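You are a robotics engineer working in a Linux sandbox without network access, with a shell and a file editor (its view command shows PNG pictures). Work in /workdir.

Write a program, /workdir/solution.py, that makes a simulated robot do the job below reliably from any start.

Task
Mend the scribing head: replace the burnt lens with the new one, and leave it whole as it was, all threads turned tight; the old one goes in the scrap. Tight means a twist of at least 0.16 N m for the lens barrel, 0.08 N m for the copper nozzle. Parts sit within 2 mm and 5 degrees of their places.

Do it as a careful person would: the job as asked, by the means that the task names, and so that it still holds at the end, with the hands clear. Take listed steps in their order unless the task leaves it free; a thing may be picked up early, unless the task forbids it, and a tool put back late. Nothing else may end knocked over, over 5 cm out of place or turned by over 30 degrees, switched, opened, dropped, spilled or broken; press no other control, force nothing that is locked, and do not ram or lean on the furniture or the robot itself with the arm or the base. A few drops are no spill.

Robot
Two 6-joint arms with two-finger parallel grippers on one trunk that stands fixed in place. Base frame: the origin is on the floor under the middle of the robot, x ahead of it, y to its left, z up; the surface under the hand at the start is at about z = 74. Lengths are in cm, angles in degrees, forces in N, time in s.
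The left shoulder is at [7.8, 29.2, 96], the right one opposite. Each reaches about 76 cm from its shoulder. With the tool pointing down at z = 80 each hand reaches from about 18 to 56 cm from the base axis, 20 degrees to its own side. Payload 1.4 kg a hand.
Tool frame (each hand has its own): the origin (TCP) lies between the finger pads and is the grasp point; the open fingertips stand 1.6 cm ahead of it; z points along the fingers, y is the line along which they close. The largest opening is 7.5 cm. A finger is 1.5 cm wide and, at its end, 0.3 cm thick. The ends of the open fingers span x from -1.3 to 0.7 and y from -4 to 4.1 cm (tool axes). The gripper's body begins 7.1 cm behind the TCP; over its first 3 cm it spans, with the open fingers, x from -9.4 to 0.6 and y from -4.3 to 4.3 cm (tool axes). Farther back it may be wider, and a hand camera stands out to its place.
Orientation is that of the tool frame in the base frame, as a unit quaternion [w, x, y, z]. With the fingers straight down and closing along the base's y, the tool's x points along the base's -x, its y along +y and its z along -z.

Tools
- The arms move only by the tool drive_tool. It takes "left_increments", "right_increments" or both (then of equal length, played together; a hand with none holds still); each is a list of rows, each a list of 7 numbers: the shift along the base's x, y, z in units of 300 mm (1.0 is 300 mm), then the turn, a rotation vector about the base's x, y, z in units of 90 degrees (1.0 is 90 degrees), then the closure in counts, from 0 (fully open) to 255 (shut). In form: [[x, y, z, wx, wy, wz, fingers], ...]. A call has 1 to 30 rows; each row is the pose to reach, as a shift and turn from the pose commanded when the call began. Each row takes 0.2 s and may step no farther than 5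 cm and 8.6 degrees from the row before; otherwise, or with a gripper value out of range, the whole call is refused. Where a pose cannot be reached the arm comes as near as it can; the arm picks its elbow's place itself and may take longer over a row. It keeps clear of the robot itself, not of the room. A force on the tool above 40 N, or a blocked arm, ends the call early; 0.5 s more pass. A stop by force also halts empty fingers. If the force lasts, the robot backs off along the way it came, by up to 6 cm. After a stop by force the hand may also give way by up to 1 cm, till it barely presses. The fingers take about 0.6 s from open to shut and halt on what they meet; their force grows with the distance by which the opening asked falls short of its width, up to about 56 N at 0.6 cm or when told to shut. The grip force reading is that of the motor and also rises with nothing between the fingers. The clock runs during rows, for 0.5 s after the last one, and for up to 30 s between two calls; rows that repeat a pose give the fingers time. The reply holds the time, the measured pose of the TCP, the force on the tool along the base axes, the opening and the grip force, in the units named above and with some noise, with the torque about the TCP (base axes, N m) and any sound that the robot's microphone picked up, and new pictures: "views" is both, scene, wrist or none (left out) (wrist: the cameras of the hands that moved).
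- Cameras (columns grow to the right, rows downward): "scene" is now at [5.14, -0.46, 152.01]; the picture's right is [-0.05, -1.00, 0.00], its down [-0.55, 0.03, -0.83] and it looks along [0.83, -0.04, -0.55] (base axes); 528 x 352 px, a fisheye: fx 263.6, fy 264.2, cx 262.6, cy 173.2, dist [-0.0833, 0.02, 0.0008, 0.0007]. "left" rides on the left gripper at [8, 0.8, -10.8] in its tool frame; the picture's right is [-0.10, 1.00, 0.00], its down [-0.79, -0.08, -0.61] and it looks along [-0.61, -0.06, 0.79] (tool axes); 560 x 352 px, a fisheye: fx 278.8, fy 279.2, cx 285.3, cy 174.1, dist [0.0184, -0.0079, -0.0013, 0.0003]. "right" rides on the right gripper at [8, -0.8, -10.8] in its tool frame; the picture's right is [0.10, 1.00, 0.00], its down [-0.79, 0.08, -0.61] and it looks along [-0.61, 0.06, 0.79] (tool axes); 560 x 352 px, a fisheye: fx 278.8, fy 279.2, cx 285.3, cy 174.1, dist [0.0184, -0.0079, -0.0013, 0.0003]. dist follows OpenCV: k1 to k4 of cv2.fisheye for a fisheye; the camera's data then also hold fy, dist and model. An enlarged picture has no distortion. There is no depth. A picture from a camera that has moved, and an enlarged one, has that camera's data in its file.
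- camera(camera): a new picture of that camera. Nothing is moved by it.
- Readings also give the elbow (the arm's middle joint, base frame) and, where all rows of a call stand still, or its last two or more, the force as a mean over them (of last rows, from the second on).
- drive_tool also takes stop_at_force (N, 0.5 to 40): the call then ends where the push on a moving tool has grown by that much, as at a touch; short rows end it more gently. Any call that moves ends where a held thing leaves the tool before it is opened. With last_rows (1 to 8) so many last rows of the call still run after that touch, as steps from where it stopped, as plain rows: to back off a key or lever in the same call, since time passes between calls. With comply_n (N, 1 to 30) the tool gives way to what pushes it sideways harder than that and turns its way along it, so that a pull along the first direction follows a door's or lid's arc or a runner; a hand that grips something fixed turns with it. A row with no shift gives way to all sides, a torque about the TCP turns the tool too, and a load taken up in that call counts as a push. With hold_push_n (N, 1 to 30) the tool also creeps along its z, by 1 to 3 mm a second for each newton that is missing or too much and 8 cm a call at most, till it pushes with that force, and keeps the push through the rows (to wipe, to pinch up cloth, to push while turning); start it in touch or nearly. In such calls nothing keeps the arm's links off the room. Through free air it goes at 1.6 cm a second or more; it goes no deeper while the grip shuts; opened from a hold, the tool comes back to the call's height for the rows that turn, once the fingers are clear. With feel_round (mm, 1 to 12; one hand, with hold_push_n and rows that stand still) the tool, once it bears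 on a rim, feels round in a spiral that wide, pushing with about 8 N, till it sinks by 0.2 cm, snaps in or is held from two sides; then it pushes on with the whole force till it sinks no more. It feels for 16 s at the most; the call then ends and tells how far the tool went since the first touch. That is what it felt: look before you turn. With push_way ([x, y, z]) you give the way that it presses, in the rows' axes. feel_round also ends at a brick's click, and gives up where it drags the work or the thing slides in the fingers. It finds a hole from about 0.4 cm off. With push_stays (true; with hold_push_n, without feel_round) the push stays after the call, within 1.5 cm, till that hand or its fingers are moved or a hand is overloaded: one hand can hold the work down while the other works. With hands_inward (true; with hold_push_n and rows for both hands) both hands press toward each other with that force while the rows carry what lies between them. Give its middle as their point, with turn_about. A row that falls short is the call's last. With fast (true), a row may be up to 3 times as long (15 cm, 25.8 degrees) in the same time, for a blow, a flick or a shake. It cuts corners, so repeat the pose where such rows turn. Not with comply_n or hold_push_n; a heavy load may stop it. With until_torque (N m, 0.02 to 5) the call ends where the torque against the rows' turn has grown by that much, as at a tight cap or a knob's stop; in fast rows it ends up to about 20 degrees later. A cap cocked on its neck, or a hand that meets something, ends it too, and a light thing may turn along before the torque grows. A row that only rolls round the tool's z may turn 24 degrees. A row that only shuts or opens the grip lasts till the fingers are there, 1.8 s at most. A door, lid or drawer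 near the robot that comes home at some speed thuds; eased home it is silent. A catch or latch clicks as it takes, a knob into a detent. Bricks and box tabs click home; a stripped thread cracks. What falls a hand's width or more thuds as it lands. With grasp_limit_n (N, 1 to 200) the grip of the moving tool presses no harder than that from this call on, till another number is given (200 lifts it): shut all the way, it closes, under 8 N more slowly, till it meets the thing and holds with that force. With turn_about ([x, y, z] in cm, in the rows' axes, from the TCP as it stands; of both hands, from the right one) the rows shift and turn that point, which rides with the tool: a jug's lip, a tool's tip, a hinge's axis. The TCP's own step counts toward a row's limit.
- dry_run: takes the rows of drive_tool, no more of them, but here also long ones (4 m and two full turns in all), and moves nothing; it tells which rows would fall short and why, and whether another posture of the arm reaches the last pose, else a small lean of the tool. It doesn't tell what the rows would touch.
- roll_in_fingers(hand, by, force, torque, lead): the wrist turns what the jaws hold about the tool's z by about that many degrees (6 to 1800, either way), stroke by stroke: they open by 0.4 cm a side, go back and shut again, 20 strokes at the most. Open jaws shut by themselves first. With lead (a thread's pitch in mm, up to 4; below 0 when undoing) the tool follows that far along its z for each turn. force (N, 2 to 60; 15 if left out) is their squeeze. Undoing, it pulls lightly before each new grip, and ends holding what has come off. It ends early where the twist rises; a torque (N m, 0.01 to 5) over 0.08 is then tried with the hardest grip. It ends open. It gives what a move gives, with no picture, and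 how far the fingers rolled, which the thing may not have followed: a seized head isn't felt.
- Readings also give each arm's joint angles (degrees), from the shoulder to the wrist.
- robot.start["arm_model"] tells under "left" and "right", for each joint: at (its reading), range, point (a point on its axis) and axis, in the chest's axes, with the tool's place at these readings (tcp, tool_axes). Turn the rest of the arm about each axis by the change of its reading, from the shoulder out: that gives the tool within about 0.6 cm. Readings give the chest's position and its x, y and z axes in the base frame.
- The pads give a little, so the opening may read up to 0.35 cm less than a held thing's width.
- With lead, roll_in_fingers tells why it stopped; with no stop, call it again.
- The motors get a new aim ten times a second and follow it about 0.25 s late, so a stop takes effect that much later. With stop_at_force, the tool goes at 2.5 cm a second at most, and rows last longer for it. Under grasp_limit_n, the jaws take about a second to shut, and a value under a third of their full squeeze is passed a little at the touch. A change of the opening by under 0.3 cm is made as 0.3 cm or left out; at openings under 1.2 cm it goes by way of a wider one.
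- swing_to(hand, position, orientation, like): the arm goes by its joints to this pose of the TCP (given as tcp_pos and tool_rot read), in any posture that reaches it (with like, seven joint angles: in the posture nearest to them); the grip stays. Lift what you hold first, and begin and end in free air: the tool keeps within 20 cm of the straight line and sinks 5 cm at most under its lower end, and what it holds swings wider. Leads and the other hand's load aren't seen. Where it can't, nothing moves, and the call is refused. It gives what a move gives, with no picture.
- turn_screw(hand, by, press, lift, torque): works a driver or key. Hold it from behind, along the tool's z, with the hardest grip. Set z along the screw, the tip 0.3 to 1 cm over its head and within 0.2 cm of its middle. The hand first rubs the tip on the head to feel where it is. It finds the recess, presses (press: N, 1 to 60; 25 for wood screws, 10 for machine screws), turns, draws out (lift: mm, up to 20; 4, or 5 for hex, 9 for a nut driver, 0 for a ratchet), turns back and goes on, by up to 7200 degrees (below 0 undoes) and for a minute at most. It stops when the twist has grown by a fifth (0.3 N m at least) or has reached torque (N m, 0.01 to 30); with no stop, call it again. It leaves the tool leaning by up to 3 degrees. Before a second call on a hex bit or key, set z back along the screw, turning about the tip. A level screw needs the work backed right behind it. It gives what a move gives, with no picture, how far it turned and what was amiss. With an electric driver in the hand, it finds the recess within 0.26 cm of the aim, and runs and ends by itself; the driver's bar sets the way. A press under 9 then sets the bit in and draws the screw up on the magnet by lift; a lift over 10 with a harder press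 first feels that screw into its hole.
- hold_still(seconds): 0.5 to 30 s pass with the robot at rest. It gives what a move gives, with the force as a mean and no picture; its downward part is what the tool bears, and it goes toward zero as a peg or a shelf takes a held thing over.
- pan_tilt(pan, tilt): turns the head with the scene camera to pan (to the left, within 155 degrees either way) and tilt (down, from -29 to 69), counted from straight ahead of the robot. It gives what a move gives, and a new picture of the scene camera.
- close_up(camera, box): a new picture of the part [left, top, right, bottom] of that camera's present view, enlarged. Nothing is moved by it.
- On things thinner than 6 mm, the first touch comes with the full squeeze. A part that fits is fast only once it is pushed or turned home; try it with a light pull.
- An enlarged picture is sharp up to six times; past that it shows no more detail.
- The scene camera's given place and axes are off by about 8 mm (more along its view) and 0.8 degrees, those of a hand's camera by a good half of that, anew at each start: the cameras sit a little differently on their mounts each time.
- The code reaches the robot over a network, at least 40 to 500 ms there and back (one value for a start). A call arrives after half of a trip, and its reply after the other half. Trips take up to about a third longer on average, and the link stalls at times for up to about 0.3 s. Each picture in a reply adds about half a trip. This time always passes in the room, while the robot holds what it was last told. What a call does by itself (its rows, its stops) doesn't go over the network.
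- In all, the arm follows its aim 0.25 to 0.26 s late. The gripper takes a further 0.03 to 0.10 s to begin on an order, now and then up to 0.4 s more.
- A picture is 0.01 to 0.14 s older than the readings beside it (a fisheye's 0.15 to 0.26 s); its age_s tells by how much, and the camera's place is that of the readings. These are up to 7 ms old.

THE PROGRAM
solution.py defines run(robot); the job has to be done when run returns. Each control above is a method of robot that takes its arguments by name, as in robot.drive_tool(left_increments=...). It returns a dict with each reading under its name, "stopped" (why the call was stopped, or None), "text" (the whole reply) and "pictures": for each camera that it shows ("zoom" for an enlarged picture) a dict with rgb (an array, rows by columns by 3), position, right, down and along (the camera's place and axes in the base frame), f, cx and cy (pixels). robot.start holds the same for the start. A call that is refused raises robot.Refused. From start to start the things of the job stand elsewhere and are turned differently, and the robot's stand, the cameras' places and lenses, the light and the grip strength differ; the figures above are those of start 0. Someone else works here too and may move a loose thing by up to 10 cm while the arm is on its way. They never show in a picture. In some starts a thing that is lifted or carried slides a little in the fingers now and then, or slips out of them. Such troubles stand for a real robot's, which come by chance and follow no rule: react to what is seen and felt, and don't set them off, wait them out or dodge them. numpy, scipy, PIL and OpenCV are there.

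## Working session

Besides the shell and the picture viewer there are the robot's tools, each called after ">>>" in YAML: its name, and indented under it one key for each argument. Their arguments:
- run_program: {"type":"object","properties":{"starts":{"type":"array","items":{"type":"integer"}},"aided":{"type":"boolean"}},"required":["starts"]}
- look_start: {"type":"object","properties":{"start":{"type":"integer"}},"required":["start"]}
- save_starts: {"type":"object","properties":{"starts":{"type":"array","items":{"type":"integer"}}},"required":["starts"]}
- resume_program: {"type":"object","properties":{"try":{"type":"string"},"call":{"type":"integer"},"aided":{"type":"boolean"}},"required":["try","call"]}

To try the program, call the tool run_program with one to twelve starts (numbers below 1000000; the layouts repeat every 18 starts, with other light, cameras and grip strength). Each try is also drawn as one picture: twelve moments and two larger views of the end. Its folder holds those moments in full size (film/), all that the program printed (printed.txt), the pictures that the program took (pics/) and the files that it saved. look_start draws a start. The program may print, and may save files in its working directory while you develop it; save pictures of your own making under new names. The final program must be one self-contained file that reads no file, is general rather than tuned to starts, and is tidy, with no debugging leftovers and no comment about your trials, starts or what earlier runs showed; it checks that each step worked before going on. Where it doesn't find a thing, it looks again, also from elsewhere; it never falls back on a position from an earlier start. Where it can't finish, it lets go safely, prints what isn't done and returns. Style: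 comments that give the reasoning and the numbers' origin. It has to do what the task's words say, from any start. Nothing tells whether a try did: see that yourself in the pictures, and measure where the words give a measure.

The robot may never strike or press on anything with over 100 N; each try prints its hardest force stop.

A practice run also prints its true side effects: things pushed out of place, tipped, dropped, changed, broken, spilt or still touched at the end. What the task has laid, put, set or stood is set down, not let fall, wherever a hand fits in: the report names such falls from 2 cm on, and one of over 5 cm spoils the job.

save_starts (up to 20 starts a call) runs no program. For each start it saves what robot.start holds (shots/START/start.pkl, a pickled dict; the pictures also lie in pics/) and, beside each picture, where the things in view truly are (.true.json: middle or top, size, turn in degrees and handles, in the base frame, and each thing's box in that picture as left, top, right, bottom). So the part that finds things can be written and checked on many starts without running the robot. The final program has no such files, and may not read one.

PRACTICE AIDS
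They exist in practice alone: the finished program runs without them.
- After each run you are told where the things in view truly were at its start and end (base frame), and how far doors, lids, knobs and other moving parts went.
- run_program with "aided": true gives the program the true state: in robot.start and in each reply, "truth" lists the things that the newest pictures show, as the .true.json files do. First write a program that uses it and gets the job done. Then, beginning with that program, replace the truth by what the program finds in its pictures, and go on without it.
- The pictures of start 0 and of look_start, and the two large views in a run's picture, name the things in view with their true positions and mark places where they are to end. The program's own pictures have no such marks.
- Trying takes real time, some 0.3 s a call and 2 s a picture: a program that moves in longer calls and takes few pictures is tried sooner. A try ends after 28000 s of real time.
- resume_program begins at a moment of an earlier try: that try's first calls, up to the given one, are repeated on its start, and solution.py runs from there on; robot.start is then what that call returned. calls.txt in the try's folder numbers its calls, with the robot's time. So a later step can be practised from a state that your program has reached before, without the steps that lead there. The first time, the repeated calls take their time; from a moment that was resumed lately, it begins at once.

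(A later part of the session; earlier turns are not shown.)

>>> run_program:
  starts: [187,189,191,192]
  aided: true

```text
start 187: the program ran to its end; ended at 885 s after 470 calls; force stops 0; side effects: none; picture: runs/047_start187/film.png
truly, at the start (base frame, cm): scribing head middle [38.3, 9.0, 76.6], turned -123.0 degrees; lens middle [35.9, 22.1, 74.9], turned -139.0 degrees; lens barrel middle [38.3, 9.0, 82.7], turned -123.0 degrees; copper nozzle middle [38.3, 9.0, 87.5], turned -123.0 degrees; scrap top [23.3, 31.5, 74.4], turned 115.0 degrees; leaflet middle [46.3, 33.0, 88.3], turned -44.0 degrees; scrap tray middle [23.3, 31.5, 75.1], turned -65.0 degrees; lens coaster middle [49.1, 5.3, 74.3], turned -45.0 degrees
truly, at the end (base frame, cm): scribing head middle [38.8, 8.2, 76.6], turned -134.0 degrees; lens middle [38.7, 8.3, 79.7], turned -167.0 degrees; spacer ring middle [38.7, 8.3, 81.1], turned -96.0 degrees; cover window middle [38.7, 8.3, 82.5], turned -131.0 degrees; gas ring middle [38.7, 8.3, 83.9], turned -131.0 degrees; lens barrel middle [38.8, 8.2, 82.7], turned -60.0 degrees; copper nozzle middle [38.8, 8.2, 87.5], turned -60.0 degrees; burnt lens middle [25.0, 32.4, 75.3], turned -11.0 degrees; scrap top [23.3, 31.5, 74.4], turned 115.0 degrees; leaflet middle [46.3, 33.0, 88.3], turned -44.0 degrees; scrap tray middle [23.3, 31.5, 75.1], turned -65.0 degrees; blue hose plug middle [6.8, 53.9, 74.7], turned -135.0 degrees
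CAUGHT 128 3 tilt 12
Trouble: the spacer ring with what is on it has slid in the fingers.
Trouble: the spacer ring with what is on it is not where or as it was.
Trouble: the spacer ring slipped out of the fingers.
The head is mended.

start 189: the program ran to its end; ended at 526 s after 343 calls; force stops 0; side effects: none; picture: runs/047_start189/film.png
truly, at the start (base frame, cm): scribing head middle [48.9, -9.5, 76.6], turned -61.0 degrees; lens middle [68.4, -8.0, 74.9], turned 19.0 degrees; lens barrel middle [48.9, -9.5, 82.7], turned -61.0 degrees; copper nozzle middle [48.9, -9.5, 87.5], turned -61.0 degrees; scrap top [39.1, 5.8, 74.4], turned 104.0 degrees; scrap tray middle [39.1, 5.8, 75.1], turned -76.0 degrees; red hose plug middle [20.2, 22.7, 74.7], turned -135.0 degrees; green hose plug middle [16.2, 20.8, 74.7], turned -135.0 degrees; yellow hose plug middle [22.1, 26.7, 74.7], turned -135.0 degrees; white hose plug middle [26.2, 28.6, 74.7], turned -135.0 degrees; blue hose plug middle [28.1, 32.7, 74.7], turned -135.0 degrees
truly, at the end (base frame, cm): scribing head middle [50.1, -8.5, 76.6], turned -61.0 degrees; lens middle [50.0, -8.5, 79.7], turned 32.0 degrees; lens barrel middle [50.1, -8.5, 82.7], turned 2.0 degrees; copper nozzle middle [50.1, -8.5, 87.5], turned 2.0 degrees; burnt lens middle [39.2, 6.1, 75.3], turned -16.0 degrees; scrap top [39.1, 5.8, 74.4], turned 104.0 degrees; blue hose plug middle [28.1, 32.7, 74.7], turned -135.0 degrees; white hose plug middle [26.2, 28.6, 74.7], turned -135.0 degrees; yellow hose plug middle [22.1, 26.7, 74.7], turned -135.0 degrees; red hose plug middle [20.2, 22.7, 74.7], turned -135.0 degrees; green hose plug middle [16.2, 20.8, 74.7], turned -135.0 degrees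; scrap tray middle [39.1, 5.8, 75.1], turned -76.0 degrees
CAUGHT 89 4 tilt -20
Trouble: the burnt lens with what is on it has slid in the fingers.
Trouble: the burnt lens with what is on it is not where or as it was.
The head is mended.

start 191: the program ran to its end; ended at 517 s after 311 calls; force stops 0; side effects: none; picture: runs/047_start191/film.png
truly, at the start (base frame, cm): scribing head middle [40.3, -14.6, 76.6], turned -162.0 degrees; lens middle [40.3, -40.8, 74.9], turned 4.0 degrees; lens barrel middle [40.3, -14.6, 82.7], turned -162.0 degrees; copper nozzle middle [40.3, -14.6, 87.5], turned -162.0 degrees; scrap top [36.3, 4.5, 74.4], turned 85.0 degrees; red hose plug middle [30.3, 26.8, 74.7], turned -180.0 degrees; yellow hose plug middle [34.5, 28.3, 74.7], turned -180.0 degrees; green hose plug middle [26.1, 28.3, 74.7], turned -180.0 degrees; white hose plug middle [38.7, 26.8, 74.7], turned -180.0 degrees; blue hose plug middle [42.9, 28.3, 74.7], turned -180.0 degrees; lens coaster middle [38.5, -36.0, 74.3], turned -90.0 degrees; leaflet middle [56.5, -14.3, 88.3], turned -89.0 degrees; scrap tray middle [36.3, 4.5, 75.1], turned -95.0 degrees
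truly, at the end (base frame, cm): scribing head middle [40.4, -14.6, 76.6], turned -163.0 degrees; lens middle [40.4, -14.6, 79.7], turned 43.0 degrees; lens barrel middle [40.4, -14.6, 82.7], turned -96.0 degrees; copper nozzle middle [40.4, -14.6, 87.5], turned -96.0 degrees; burnt lens middle [36.3, 4.4, 75.3], turned -139.0 degrees; scrap top [36.3, 4.5, 74.4], turned 85.0 degrees; green hose plug middle [26.1, 28.3, 74.7], turned -180.0 degrees; red hose plug middle [30.3, 26.8, 74.7], turned -180.0 degrees; yellow hose plug middle [34.5, 28.3, 74.7], turned -180.0 degrees; lens coaster middle [38.5, -36.0, 74.3], turned -90.0 degrees; white hose plug middle [38.7, 26.8, 74.7], turned -180.0 degrees; blue hose plug middle [42.9, 28.3, 74.7], turned -180.0 degrees; leaflet middle [56.5, -14.3, 88.3], turned -89.0 degrees; scrap tray middle [36.3, 4.5, 75.1], turned -95.0 degrees
CAUGHT 90 4 tilt -12
Trouble: the burnt lens with what is on it has slid in the fingers.
Trouble: the burnt lens with what is on it is not where or as it was.
The head is mended.

start 192: the program ran to its end; ended at 471 s after 293 calls; force stops 0; side effects: none; picture: runs/047_start192/film.png
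truly, at the start (base frame, cm): scribing head middle [45.1, -10.0, 76.6], turned -49.0 degrees; lens middle [53.4, 10.2, 74.9], turned 139.0 degrees; lens barrel middle [45.1, -10.0, 82.7], turned -49.0 degrees; copper nozzle middle [45.1, -10.0, 87.5], turned -49.0 degrees; scrap top [41.2, 12.0, 74.4], turned 95.0 degrees; scrap tray middle [41.2, 12.0, 75.1], turned -85.0 degrees; lens coaster middle [48.5, -21.0, 74.3], turned -90.0 degrees; leaflet middle [65.9, -0.8, 88.3], turned -91.0 degrees
truly, at the end (base frame, cm): scribing head middle [45.0, -9.9, 76.6], turned -50.0 degrees; lens middle [45.0, -9.9, 79.7], turned 126.0 degrees; lens barrel middle [45.0, -9.9, 82.7], turned 12.0 degrees; copper nozzle middle [45.0, -9.9, 87.5], turned 12.0 degrees; burnt lens middle [41.5, 12.1, 75.3], turned -26.0 degrees; scrap top [41.2, 12.0, 74.4], turned 95.0 degrees; green hose plug middle [36.1, 43.3, 74.7], turned -180.0 degrees; red hose plug middle [40.3, 41.8, 74.7], turned -180.0 degrees; yellow hose plug middle [44.5, 43.3, 74.7], turned -180.0 degrees; white hose plug middle [48.7, 41.8, 74.7], turned -180.0 degrees; blue hose plug middle [52.9, 43.3, 74.7], turned -180.0 degrees; lens coaster middle [48.5, -21.0, 74.3], turned -90.0 degrees; scrap tray middle [41.2, 12.0, 75.1], turned -85.0 degrees
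CAUGHT 83 4 tilt 12
Trouble: the burnt lens with what is on it has slid in the fingers.
Trouble: the burnt lens with what is on it is not where or as it was.
The head is mended.
```

```bash
cd /workdir; for s in 189 191 192; do echo == $s; grep -E "put_on|set_down" runs/047_start$s/dbg.txt | tail -5 | cut -c1-330; done
```

```text
== 189
 148  set_down new lens t 245.1
 164  put_on new lens t 267.2
 182  put_on spacer ring with what is on it t 294.1
 200  put_on barrel t 321.9
 332  set_down burnt lens scrap tray t 507.3
== 191
 131  set_down burnt lens t 225.1
 146  put_on new lens t 251.3
 162  put_on spacer ring with what is on it t 276.6
 183  put_on barrel t 307.1
 299  set_down burnt lens scrap tray t 492.3
== 192
 124  set_down burnt lens t 206.2
 139  put_on new lens t 231.3
 157  put_on spacer ring with what is on it t 255.7
 173  put_on barrel t 279.8
 282  set_down burnt lens scrap tray t 447.6
```

```bash
cd /workdir; cat src/j_job.py src/h_hands.py
```

```text
# ---------------------------------------------------------------- the job

class Job(Handler):
    """Each step is chosen from where the parts are known to be. So after any trouble it is enough to
    empty the hand and see anew where they are."""

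    WHOLE = [NEW, *ABOVE_LENS]

    def __init__(self, robot):
        super().__init__(robot)
        self.barrel = Barrel()
        self.head, self.tray = Head([BURNT, *ABOVE_LENS], self.barrel), Tray()
        self.mishap = None      # where the hand was at the last trouble

    # -- knowing where things are

    def survey(self):
        """Find the head and map the bench round it, then the other things, and learn the nearer arm's errors."""
        def side_views():
            for arm in self.arms:
                self.arm = arm
                self.stand_back(inward=65)
                view = arm.glance()
                self.stand_back()
                yield view

        for arm in self.arms:
            self.arm = arm
            self.stand_back()
        self.overview = View(self.robot.pan_tilt(pan=0, tilt=62)["pictures"]["scene"])
        first, second = itertools.tee(self.scene_views())
        if not self.scan(itertools.chain(first, side_views()), [self.head]):
            raise Trouble("the head is nowhere to be seen")
        self.bench = Bench(self.overview, self.head)
        self.scan(second, self.missing())
        self.arm = min(self.arms, key=lambda arm: arm.distance(self.head.T[:3, 3]))

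    def missing(self):
        """The things whose place is not known. Rings come as all the piles that they might form, the tallest first."""
        piles = {(lens, *ABOVE_LENS)[low:high] for lens in (BURNT, NEW) for low, high in itertools.combinations(range(5), 2)}
        things = [self.tray, self.barrel, *map(Pile, sorted(piles, key=lambda rings: (-len(rings), rings)))]
        return [thing for thing in things if not any(known.holds(thing) for known in self.things)]

    def strewn(self):
        """The fallen parts that are yet to be stood up, or to go in the scrap."""
        return [thing for thing in self.things if thing.toppled and not (thing.rings == [BURNT] and self.scrapped())]

    def find_missing(self):
        if self.scan(self.all_views(self.mishap), self.missing(), self.mishap):
            return
        if not self.strewn():
            self.fallen = True
            raise Trouble(f"the {self.missing()[-1].name} is nowhere to be seen")
        self.tidy()     # it may lie under one of the others

    def tidy(self):
        """Deal with the handiest of the fallen parts. Rings that lie in one another are taken from the ends, the mouth first."""
        def goal(part):
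            return self.tray if part.rings == [BURNT] and self.tray in self.things else self.arm

        def cost(part):
            at_foot, at_mouth = self.nested(part)
            return self.best_carry(part, goal(part))[0] + at_mouth * (100 if at_foot else 15)

        part = min(self.strewn(), key=cost)
        was = part.centre
        self.carry(part, goal(part))
        if part in self.strewn() and tilt_of(part.T) > 135:
            self.bench.occupy(was[:2])      # so that it is not carried to and fro
            raise Trouble(f"the {part.name} is still upside down")

    def inspect(self):
        """See what is on the head: a part that was lost may have landed there, or one may have been knocked off."""
        head = self.head
        rings, barrel = head.rings, head.barrel
        lost = [thing.rings for thing in self.missing() if thing.rings and (thing.rings[0] in ABOVE_LENS) == bool(rings)]
        self.barrel.toppled &= self.barrel in self.things
        states = [(rings, self.barrel)] * (self.barrel not in self.things)
        states += [(rings + more, None) for more in lost] + [(rings[:count], None) for count in range(len(rings), -1, -1)]
        for side in (0.5, 0.2, 0.8):
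            head.barrel = self.barrel       # the picture has to hold the tallest that the head may be
            self.face(head, side=side)
            view = self.look(head, margin=1.5)
            for head.rings, head.barrel in states:
                if self.check_head(view):
                    self.unsure = False
                    return
            head.rings, head.barrel = rings, barrel
            self.seek(head)
        raise Trouble("the head can't be seen clearly")

    # -- the threads

    def wrench(self, thread, sense):
        self.use(self.nearer_arm(self.head))
        return Wrench(self, thread, sense)

    def unscrew(self):
        """Breaking the thread loose takes 0.25 N m, turning it on 0.05. It is turned 70 degrees beyond its end."""
        thread = self.head.thread
        wrench = self.wrench(thread, 1)
        for strokes in range(20):
            wrench.grip()
            if not strokes:
                wrench.stroke(30, 18, 5)
            wrench.stroke(THREAD + 70 - thread.undone, 11)
            last = thread.undone > THREAD + 50
            wrench.release(wrench.middle if last else wrench.ends[0])
            if last and thread.undone > THREAD + 30:
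                return wrench.leave()
        raise Trouble("the barrel does not come loose")

    def tighten(self, thread):
        """Run a thread down by count, and feel for its seat over the last 50 degrees."""
        head, wrench = self.head, self.wrench(thread, -1)
        for _ in range(20):
            wrench.grip()
            if thread.undone > 51:
                wrench.stroke(thread.undone - 50, 11, until_torque=0.35)
            tight = wrench.room > 1 and wrench.twist()
            wrench.release(wrench.middle if tight else wrench.ends[0])
            if tight and thread.undone > 200:
                # That far from home, the barrel has jammed: it has to come off and go on anew.
                head.askew = True
                return wrench.leave()
            if tight and abs(head.dragged) > 12:
                # The whole head is turned back as it stood, with its weight off the bench, and tried again.
                wrench.grip()
                wrench.stroke(head.dragged, -3, 5)
                wrench.release(wrench.middle)
            elif tight:
                thread.tight = True
                return wrench.leave()
            elif thread.undone < -720:
                break
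        raise Trouble(f"the {thread.name} does not come tight")

    # -- the order of work

    def scrapped(self):
        return self.tray in self.things and any(
            BURNT in thing.rings and np.abs(apply(inv(self.tray.T), thing.T[:3, 3])[:2]).max() < TRAY_HALF - 1
            for thing in self.things)

    def undone(self):
        head = self.head
        return [words for words, done in (
            ("the new lens is not in the head", NEW in head.rings),
            ("the head is not whole", head.rings == self.WHOLE and head.barrel and not head.askew),
            ("the threads are not tight", head.thread.tight and head.nozzle.tight),
            ("the burnt lens has not been seen in the scrap", self.scrapped())) if not done]

    def step(self):
        """Do the next thing that is to be done."""
        arm, head = self.arm, self.head
        right = next((level for level, ring in enumerate(head.rings) if ring != self.WHOLE[level]), len(head.rings))
        if not self.bench:
            self.survey()
        elif arm.load:
            self.set_down(arm.load, arm)
        elif arm is not self.calibrated:
            self.calibrate(head)
        elif self.unsure:
            self.withdraw()
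            self.inspect()
        elif self.missing():
            self.find_missing()
        elif self.strewn():
            self.tidy()
        elif head.barrel and (head.askew or right < len(self.WHOLE)):
            head.thread.tight = False
            if head.thread.undone < THREAD:
                self.unscrew()
            else:
                self.unsure = head.askew
                self.carry(self.barrel, arm)
        elif head.askew:
            self.unsure = True
            self.carry(Pile(head.rings[-1:]), arm)
        elif right < len(head.rings):
            # The rings are lifted off the burnt lens only on the bench. There it slides aside if they
            # rub on it, while in the collar it would be tipped out.
            self.carry(Pile(head.rings[right:]), arm)
        elif right < len(self.WHOLE):
            rings = self.owner(Pile([self.WHOLE[right]])).rings
            self.carry(Pile(rings[rings.index(self.WHOLE[right]):]), head)
        elif not head.barrel:
            head.thread.undone = THREAD
            self.carry(self.barrel, head)
        elif not (head.thread.tight and head.nozzle.tight):
            self.tighten(head.nozzle if head.thread.tight else head.thread)
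        else:
            self.carry(Pile([BURNT]), self.tray)

    def leave(self):
        """Set down what may still be held, at worst right where the hand is, and take the hand away."""
        arm, troubles = self.arm, (Trouble, self.robot.Refused)
        with contextlib.suppress(*troubles):
            if arm.load:
                self.set_down(arm.load, arm)
        with contextlib.suppress(*troubles):
            if arm.load:
                arm.move(lifted(arm.aim, BENCH - 0.5 - (arm.T @ arm.load.hold)[2, 3]), 0.4, stop_at_force=10)
        for act in (self.withdraw, self.stand_back):
            with contextlib.suppress(*troubles):
                act()

    def work(self):
        # Without trouble the job takes a dozen steps; a pile that has fallen apart adds some thirty.
        troubles = []
        for _ in range(90):
            if not self.undone():
                break
            try:
                self.step()
            except (Trouble, self.robot.Refused) as trouble:
                print(f"Trouble: {trouble}.")
                troubles.append(str(trouble))
                self.unsure, self.mishap = True, self.arm.T[:3, 3]
                self.fallen |= isinstance(trouble, Slip) or len(troubles) > 2
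                if troubles.count(str(trouble)) == getattr(trouble, "patience", Trouble.patience):
                    break
        self.leave()
        print("Not finished: " + "; ".join(self.undone()) + "." if self.undone() else "The head is mended.")


# ---------------------------------------------------------------- gripping and carrying

LEANS = {15: 0.0, 24: 0.6, 6: 0.8, 32: 1.5, -6: 2.0, 39: 2.5, 45: 3.0}     # and their cost; at 15 the TCP is under the wrist
ANY_LEAN = {lean: abs(wrap(lean - 15)) / 40 for lean in np.arange(-180, 180, 7.5)}       # against a fallen part's axis
LIFT = 1.5              # parts are carried this far above what they come off


class Handler(Workplace):
    """Takes parts from place to place. A goal is the head, the tray, or an arm: that stands for bare
    bench where this arm can take the part up again."""

    @staticmethod
    def standoff(thing, height):
        """How far the hand backs off from a grip at this height to have its fingertips clear of the thing."""
        return thing.height - height + 3.2

    def expect(self, thing, reach):
        """Look at a thing, and count it as lost if it is not there."""
        if not self.see(thing, reach):
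            if thing is not self.head:
                self.things.remove(thing)
            raise Trouble(f"the {thing.name} is not where or as it was")

    @staticmethod
    def opening(thing, width):
        """How wide the fingers are as they come round a thing. Fallen parts mostly lie close to others."""
        return min(OPEN, width + (1.6 if thing.toppled else 2.6))

    def reach_for(self, thing, height, width, choose):
        """Bring the open fingers round a thing at this height, with the hold and heading that `choose`
        gives for its place. It is looked at from above and again between the fingers: it may have been moved."""
        arm, back = self.arm, self.standoff(thing, height)
        arm.open_to(self.opening(thing, width))
        for _ in range(5):
            (hold, heading), planned = choose(), thing.T
            self.travel(backed(held_at(planned, hold, heading), back))
            self.expect(thing, 2.5)
            if apart(thing.T, planned) < (1.0 if thing.toppled else 2.5):
                grip, planned = held_at(thing.T, hold, heading), thing.T
                stopped = arm.follow(line(arm.aim, backed(grip, back)) + line(backed(grip, back), grip, 1.5))
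                # Seen along its axis, a fallen ring's wall mirrors the bench: then the look from above has to do.
                if not stopped and (self.see(thing, 0.8) or thing.toppled) and apart(thing.T, planned) < 0.8:
                    arm.settle(held_at(thing.T, hold, heading), 0.13)
                    return hold, heading
                arm.move(backed(arm.aim, back), 2)
        raise Trouble(f"the fingers can't be brought round the {thing.name}")

    def let_go(self, thing, height, width):
        self.arm.open_to(min(OPEN, width + 1.8))
        self.arm.move(backed(self.arm.aim, self.standoff(thing, height)), 2)

    def see_load(self, view):
        """Measure how the part lies in the fingers now, since it may have slid."""
        part = self.arm.load
        if not (self.fit(view, part, 0.4, FREE) or self.fit(view, part, 1.5, FREE)):
            return False
        part.hold = inv(self.arm.T) @ part.T
        return True

    def check_load(self, view):
        """Rings can drop out of a pile unfelt, as the fingers shut on the next one. What is left is set down as it is."""
        if not self.see_load(view) and len(self.arm.load.rings) > 1 and not self.unsure:
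            raise Slip(f"the {self.arm.load.name} has slid in the fingers")

    # -- planning

    def places(self, part, goal):
        """Poses at which a part could be put, with their costs."""
        if goal is self.head:
            return [(0.0, goal.place(part))]
        if goal is self.tray:
            # 2 cm off its middle, the opening fingers still clear its walls. Scrap that has fallen may lie in any way.
            ways = [(0, np.eye(4))] + [(2, part.inverted), *((4, way) for way in part.lying)] * part.toppled
            return [(0.2 * norm(xy) + cost, goal.T @ pose([*xy, TRAY_FLOOR]) @ way)
                    for xy in itertools.product((-2, 0, 2), repeat=2) for cost, way in ways]
        # On bare bench, handy for the arms, and with room for the hand beside each other thing. What has
        # slipped once may topple when it is let go, and needs more room.
        xy = self.head.T[:2, 3] + np.mgrid[-28:29:2, -28:29:2].reshape(2, -1).T
        room = self.bench.at(self.bench.room, xy)
        costs = np.where(room > 3.2, 0.4 * np.maximum(0, (9 if self.fallen else 5.5) - room), np.inf)
        costs += 0.08 * np.linalg.norm(xy - self.head.T[:2, 3], axis=1)
        for arm in {self.arm, goal}:
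            costs += 0.2 * np.maximum(0, np.abs(np.linalg.norm(xy - arm.shoulder[:2], axis=1) - 36) - 9)
        for thing in self.things:
< truncated lines 311-312 >
...xy, np.full(len(xy), BENCH + 0.5)]) > 4.5
                # Beyond 50 cm from the shoulder the hand leans, and needs the room before the thing too.
                way = thing.centre[:2] - goal.shoulder[:2]
                spots = thing.centre[:2] - np.outer([0, 0.5, 1], unit(way) * max(0, norm(way) - 50))
                costs += np.where(free, 0.35 * np.maximum(0, 13 - np.linalg.norm(xy[:, None] - spots, axis=2).min(1)), np.inf)
        places = []
        while len(places) < 12 and np.isfinite(costs.min()):
            best = costs.argmin()
            places.append((costs[best], standing(xy[best])))
            costs[np.linalg.norm(xy - xy[best], axis=1) < (5 if part.toppled else 2.5)] = np.inf
        return places + self.halfway_places(part, places) if part.toppled and len(part.rings) < 2 else places

    def halfway_places(self, part, places):
        """One grip turns a part over by about a right angle. If that won't stand it up, it is first laid
        on its side, in such a way that the next grip will; at worst it is only moved to where there is room."""
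        planner, back = self.planner(self.opening(part, part.width), but=[part]), self.standoff(part, part.grip_height)
        options = {}
        for (index, (cost, place)), hold in itertools.product(enumerate(places), map(part.holding, (-45, 45, 60))):
            cost += planner.best(place, part.eased(hold, place), back, LIFT)[0]
            for turn, way in enumerate(part.lying) if np.isfinite(cost) else ():
                total = 8 + cost + planner.best(place @ way, hold, back, LIFT)[0]
                options[index, turn] = min(total, options.get((index, turn), np.inf))
        inverted = [(50 + cost, place @ part.inverted) for cost, place in places if part.rings]
        return [(cost, places[index][1] @ part.lying[turn]) for (index, turn), cost in options.items()] + inverted

    def rise(self, part, goal):
        """From how high a part is lowered to its place."""
        return LIFT + (part.depth if goal is self.head else TRAY_H - TRAY_FLOOR if goal is self.tray else 0.5)

    def best_place(self, part, hold, goal, places=None):
        """The cost, pose and heading of the best way to put a part down with this hold."""
        planner, best = self.planner(part.width + 1.8, but=(part, goal)), (np.inf, None, None)
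        back = self.standoff(part, part.grip_height)
        for cost, place in sorted(places or self.places(part, goal), key=lambda each: each[0]):
            if cost < best[0]:
                more, heading = planner.best(place, part.eased(hold, place), back, self.rise(part, goal))
                best = (cost + more, place, heading) if cost + more < best[0] else best
        return best

    def owner(self, part):
        """The thing on the bench that a part belongs to."""
        return next(thing for thing in self.things if thing.holds(part))

    def best_grip(self, part, goal):
        """The cost, hold (on the thing that the part belongs to) and heading of the best grip on a part
        that also suits where it is to go."""
        owner, places = self.owner(part), self.places(part, goal)
        back = self.standoff(owner, owner.seat(part) + part.grip_height)
        planner, best = self.planner(self.opening(part, part.width), but=[owner]), (np.inf, None, None)
        for lean, cost in sorted((ANY_LEAN if part.toppled else LEANS).items(), key=lambda each: each[1]):
            hold = part.holding(lean) @ spin(0, -owner.seat(part))
            more, heading = planner.best(owner.T, hold, back, self.rise(part, owner))
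            # From a flatter hand the camera can't line a part up with its seat.
            if cost + more < best[0] and (lean < 35 or goal is not self.head):
                cost += more + self.best_place(part, part.holding(lean), goal, places)[0]
                best = (cost, hold, heading) if cost < best[0] else best
        return best

    def best_carry(self, part, goal):
        """The cost, arm and goal: with the arm at work if it can, else with the other; failing that, only as
        far as a handier place."""
        working = self.arm
        nearest = goal if goal in self.arms else min(self.arms, key=lambda arm: arm.distance(goal.T[:3, 3]))
        options = [(0, working, goal), (4, self.idle, goal)] + [(4, working, nearest), (8, self.idle, nearest)] * (nearest is not goal)
        best = (np.inf, working, goal)
        for cost, arm, target in options:
            if cost < best[0]:
                self.arm = arm      # on trial
                cost += self.best_grip(part, target)[0]
                best = (cost, arm, target) if cost < best[0] else best
        self.arm = working
        return best

    def nested(self, part):
        """Whether another ring lies at a fallen part's foot, and whether one lies at its mouth."""
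        ends = apply(part.T, [UP * -0.5, UP * (part.height + 0.7)])
        return sum((other.distance(ends) < 0 for other in self.things if isinstance(other, Pile) and other is not part), np.zeros(2)) > 0

    # -- doing

    def pick(self, part, goal):
        """Take a part off the head, a pile or the bench."""
        arm, owner = self.arm, self.owner(part)

        def choose():
            cost, hold, heading = self.best_grip(part, goal)
            if np.isinf(cost):
                raise Trouble(f"the {part.name} is out of reach")
            return hold, heading

        self.reach_for(owner, owner.seat(part) + part.grip_height, part.width, choose)
        part.T = owner.T @ spin(0, owner.seat(part))
        if not arm.squeeze(part.grip_force, part.width):
            raise Trouble(f"the fingers did not shut on the {part.name}")
        start, rest = arm.aim, owner is self.head or owner.seat(part) > 0
        if rest:
            owner.give(part)
        else:
            self.things.remove(owner)
        arm.load, part.hold = part, inv(arm.T) @ part.T
        if rest:
            arm.move(lifted(start, 1.0), 0.4)
        elif part.toppled and any(self.nested(part)):
            start = pose(2 * SPIGOT * part.T[:3, 2] * (1 if self.nested(part)[0] else -1)) @ start
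            arm.move(start, 0.4)
        if rest and isinstance(part, Barrel) and self.came_along(owner, part):
            arm.move(start, 0.4)
            owner.take(part)
            self.let_go(owner, owner.seat(part) + part.grip_height, part.width)
            owner.thread.undone -= 360
            raise Trouble("the barrel still hangs on its thread")
        arm.move(lifted(start, self.rise(part, owner)), 0.8)

    def came_along(self, head, barrel):
        """With the barrel lifted by a centimetre: whether the head has risen with it."""
        view, before = self.look(head, barrel), head.T
        self.see_load(view)
        risen = self.fit(view, head, 1.2, FREE) and head.T[2, 3] > before[2, 3] + 0.5
        head.T = before
        return risen

    def set_down(self, part, goal):
        """Stand the held part in the tray or on the bench."""
        arm = self.arm
        for _ in range(4):
            _, place, heading = self.best_place(part, part.hold, goal)
            if place is None:
                raise Trouble(f"there is no place to set the {part.name} down")
            try:
                self.travel(held_at(lifted(place, self.rise(part, goal)), part.eased(part.hold, place), heading))
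            except Trouble:
                self.bench.occupy(place[:2, 3])     # so that another is tried next time
                raise
            view = self.look(part, margin=2.5)
            self.check_load(view)
            if goal is self.tray:
                planned = goal.T
                if not self.see(goal, 2.5):
                    self.seek(goal)
                elif norm((goal.T - planned)[:3, 3]) < 3:
                    place = goal.T @ inv(planned) @ place
                    break
            else:
                # Since the bench was mapped, something may have been moved to this very place.
                ground = apply(standing(place[:2, 3]), np.vstack([arc("dark", radius, 0.4, 16)[:, :3] for radius in (1, 2, 3)]))
                view = view.covered(part.solids(part.T))
                if sum(view.values(view.coloured(colour), ground).sum() for colour in (*HUES, "white")) < 5:
                    break
                self.bench.occupy(place[:2, 3])
        else:
            raise Trouble(f"no free place for the {part.name} is to be seen")
        # Down till it bears: the force reading's noise is 1.5 N. A tilted ring bears sooner, by 0.02 cm a degree.
        hold = part.eased(part.hold, place)
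        level = lifted(place, 0.02 * angle_between(hold[:3, 2], part.hold[:3, 2]))
        for height in (0.7, -0.25, -0.55, -0.85):
            arm.move(held_at(lifted(level, height), hold, heading), 1.0 if height > 0 else 0.3, rest=1 + (height < 0))
            if arm.force[2] > 4 and height < 0:
                break
        part.T, part.floor = place, BENCH + TRAY_FLOOR * (goal is self.tray)
        part.toppled = tilt_of(place) > 45
        self.things.append(part)
        self.let_go(part, part.grip_height, part.width)
        self.expect(part, 1.0)

    def see_head(self, view):
        return self.fit(view, self.head, 0.6) or self.fit(view, self.head, 2.5, yaws=range(-12, 13, 6))

    def off_seat(self, part):
        """Look at the held part over the head. Its shift from its seat, or None if either is not seen."""
        view = self.look(self.head, part)
        return (part.T - self.head.place(part))[:3, 3] if self.see_load(view) and self.see_head(view) else None

    def check_head(self, view):
        """Whether the head carries just what it is thought to. Notes whether the topmost part is askew."""
        head = self.head
        if not self.see_head(view):
            return False
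        if head.top:
            # The base alone tells where the part belongs.
            self.fit(view.covered(head.top.solids(head.place(head.top))), head, 0.3)
            part = head.barrel or Pile(head.rings[-1:])
            part.T = head.place(part)
            if not self.fit(view, part, 0.6, FREE):
                return False
            shift = (part.T - head.place(part))[:3, 3]
            head.askew = max(norm(shift[:2]), abs(shift[2])) > 0.25 or tilt_of(part.T) > 4
            return norm(shift) < 0.8
        return True

    def put_on(self, part):
        """Put the held part on the head: line it up just above by sight, lower it, and see that it sits."""
        arm, head = self.arm, self.head

        def above(height):
            return held_at(lifted(head.place(part), height), part.hold, heading)

        for _ in range(4):
            _, place, heading = self.best_place(part, part.hold, head)
            if place is None:
                raise Trouble("the head is out of reach")
            self.travel(above(self.rise(part, head)))
            view = self.look(head, part)
            self.check_load(view)
            if not self.see_head(view):
                self.seek(head)
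            elif norm((head.place(part) - place)[:3, 3]) < 3:
                break
        else:
            raise Trouble(f"the {part.name} and the head can't be seen together")
        for _ in range(4):
            arm.move(above(part.depth + 0.3), 0.6)
            for _ in range(4):
                off = self.off_seat(part)
                if off is None or norm(off[:2]) < 0.1:
                    break
                arm.move(nudge(arm.aim, 0.7 * gap(above(part.depth + 0.3), arm.T)))
            start, drop = arm.aim, arm.T[2, 3] - above(0)[2, 3]
            for height in np.arange(part.depth - 0.7, 0.5, -2.2):
                arm.move(lifted(start, height - drop), 0.5)
                if arm.lag[2] > 0.4:
                    break
            else:
                arm.move(lifted(start, -0.2 - drop), 0.2, rest=2)
                off = self.off_seat(part)
                if off is not None and off[2] < 0.17 and norm(off[:2]) < 0.25:
                    break
            arm.move(start, 0.5)
        else:
            raise Trouble(f"the {part.name} won't go on to its seat")
        head.take(part)
        self.let_go(part, part.grip_height, part.width)
        if not self.check_head(self.look(head)) or head.askew:
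            raise Trouble(f"the {part.name} does not seem to sit right")

    def draw_clear(self, part):
        """No finger fits between a ring on its side and what it has rolled against. So it is pinched by its
        faces, at the top of its wall, and drawn away. Whether this hand can do that."""
        arm, planner = self.arm, self.planner(RING_H + 1.6, but=[part])
        shifts = 6 * spin(np.arange(0, 360, 20))[:, :3, 0]
        room = np.min([thing.distance(part.centre + shifts) for thing in planner.things], axis=0)
        shift = pose(shifts[np.minimum(room, self.bench.at(self.bench.room, part.centre + shifts) + 2).argmax()])

        def grip(side, lean):
            return tool_pose(part.centre + 1.3 * UP, direction(part.T[:, 2]) + side, lean)

        def ease(way):
            poses = [grip(*way), backed(grip(*way), 3.5), shift @ grip(*way), shift @ backed(grip(*way), 3.5)]
            return min(planner.clearance(poses).min(), planner.room(poses).min() / 8, 2 - abs(way[1] - 15) / 100)

        way = max(itertools.product((-90, 90), range(-30, 46, 15)), key=ease)
        if ease(way) < 0.3:
            return False
        arm.open_to(RING_H + 1.6)
        self.travel(backed(grip(*way), 3.5))
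        for back in (2.2, 0):
            self.expect(part, 1.5)
            arm.settle(backed(grip(*way), back), 0.15)
        if arm.squeeze(part.grip_force, RING_H):
            arm.move(lifted(shift @ arm.aim, 0.3))
            part.T = shift @ part.T
        self.let_go(part, part.grip_height, RING_H)
        self.expect(part, 2.5)
        return True

    def make_room(self, part):
        """The hand can't get at a part: draw it clear, or set aside the nearest thing that may be in its way."""
        owner = self.owner(part)
        if part.rings and abs(tilt_of(owner.T) - 90) < 20 and not any(self.nested(owner)):
            self.use(self.nearer_arm(owner))
            if self.draw_clear(owner):
                return
        for thing in sorted(self.things, key=lambda thing: norm(thing.centre - owner.centre)):
            if thing not in (self.head, self.tray, owner) and norm(thing.centre - owner.centre) < 18:
                self.bench.occupy(thing.centre[:2])
                if np.isfinite(self.best_carry(thing, self.arm)[0]):
                    return self.carry(thing, self.arm)
        raise Trouble(f"the {part.name} is out of reach")

    def carry(self, part, goal):
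        cost, arm, goal = self.best_carry(part, goal)
        if np.isinf(cost):
            return self.make_room(part)
        self.use(arm)
        self.pick(part, goal)
        if goal is self.head:
            self.put_on(part)
        else:
            self.set_down(part, goal)
```

```bash
cd /workdir; for s in 189 191 192; do echo == $s; grep -A1 -E "put_on spacer" runs/047_start$s/dbg.txt | head -3 | cut -c1-400;  grep -E "truth|gas" runs/047_start$s/dbg.txt | tail -3 | cut -c1-400; done
```

```text
== 189
 182  put_on spacer ring with what is on it t 294.1
 182   route 22 to [48.44 -9.3  84.85] hd 26 lean 15 clear 1.3
 323    TRUE head [50.1, -8.5, 76.6] y-61 t0; lens [50.0, -8.5, 79.7] y32 t0; barrel [50.1, -8.5, 82.7] y2 t0; spacer [50.1, -8.5, 81.1] y-64 t0; cover [50.1, -8.5, 82.5] y-64 t0; gas [50.1, -8.5, 83.9] y-65 t0; burnt [55.6, 1.5, 74.9] y-39 t0
 340    TRUE head [50.1, -8.5, 76.6] y-61 t0; lens [50.0, -8.5, 79.7] y32 t0; barrel [50.1, -8.5, 82.7] y2 t0; spacer [50.1, -8.5, 81.1] y-64 t0; cover [50.1, -8.5, 82.5] y-64 t0; gas [50.1, -8.5, 83.9] y-65 t0; burnt [39.2, 6.1, 75.3] y-16 t0
 343    TRUE head [50.1, -8.5, 76.6] y-61 t0; lens [50.0, -8.5, 79.7] y32 t0; barrel [50.1, -8.5, 82.7] y2 t0; spacer [50.1, -8.5, 81.1] y-64 t0; cover [50.1, -8.5, 82.5] y-64 t0; gas [50.1, -8.5, 83.9] y-65 t0; burnt [39.2, 6.1, 75.3] y-16 t0
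== 191
 162  put_on spacer ring with what is on it t 276.6
 162   route 11 to [ 41.35 -14.52  84.71] hd 24 lean 15 clear 1.9
 292    TRUE head [40.4, -14.6, 76.6] y-163 t0; lens [40.4, -14.6, 79.7] y43 t0; barrel [40.4, -14.6, 82.7] y-96 t0; spacer [40.4, -14.6, 81.1] y-174 t0; cover [40.4, -14.7, 82.5] y-170 t0; gas [40.4, -14.7, 83.9] y-169 t0; burnt [28.5, -40.3, 74.9] y118 t0
 308    TRUE head [40.4, -14.6, 76.6] y-163 t0; lens [40.4, -14.6, 79.7] y43 t0; barrel [40.4, -14.6, 82.7] y-96 t0; spacer [40.4, -14.6, 81.1] y-174 t0; cover [40.4, -14.7, 82.5] y-170 t0; gas [40.4, -14.7, 83.9] y-169 t0; burnt [36.3, 4.4, 75.3] y-139 t0
 311    TRUE head [40.4, -14.6, 76.6] y-163 t0; lens [40.4, -14.6, 79.7] y43 t0; barrel [40.4, -14.6, 82.7] y-96 t0; spacer [40.4, -14.6, 81.1] y-174 t0; cover [40.4, -14.7, 82.5] y-170 t0; gas [40.4, -14.7, 83.9] y-169 t0; burnt [36.3, 4.4, 75.3] y-139 t0
== 192
 157  put_on spacer ring with what is on it t 255.7
 157   route 11 to [ 43.52 -10.36  84.85] hd 28 lean 15 clear 1.9
 275    TRUE head [45.0, -9.9, 76.6] y-50 t0; lens [45.0, -9.9, 79.7] y126 t0; barrel [45.0, -9.9, 82.7] y12 t0; spacer [45.0, -9.9, 81.1] y-48 t0; cover [45.0, -9.9, 82.5] y-48 t0; gas [45.0, -9.9, 83.9] y-48 t0; burnt [50.9, -29.9, 74.9] y-77 t0
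 290    TRUE head [45.0, -9.9, 76.6] y-50 t0; lens [45.0, -9.9, 79.7] y126 t0; barrel [45.0, -9.9, 82.7] y12 t0; spacer [45.0, -9.9, 81.1] y-48 t0; cover [45.0, -9.9, 82.5] y-48 t0; gas [45.0, -9.9, 83.9] y-48 t0; burnt [41.5, 12.1, 75.3] y-26 t0
 293    TRUE head [45.0, -9.9, 76.6] y-50 t0; lens [45.0, -9.9, 79.7] y126 t0; barrel [45.0, -9.9, 82.7] y12 t0; spacer [45.0, -9.9, 81.1] y-48 t0; cover [45.0, -9.9, 82.5] y-48 t0; gas [45.0, -9.9, 83.9] y-48 t0; burnt [41.5, 12.1, 75.3] y-26 t0
```

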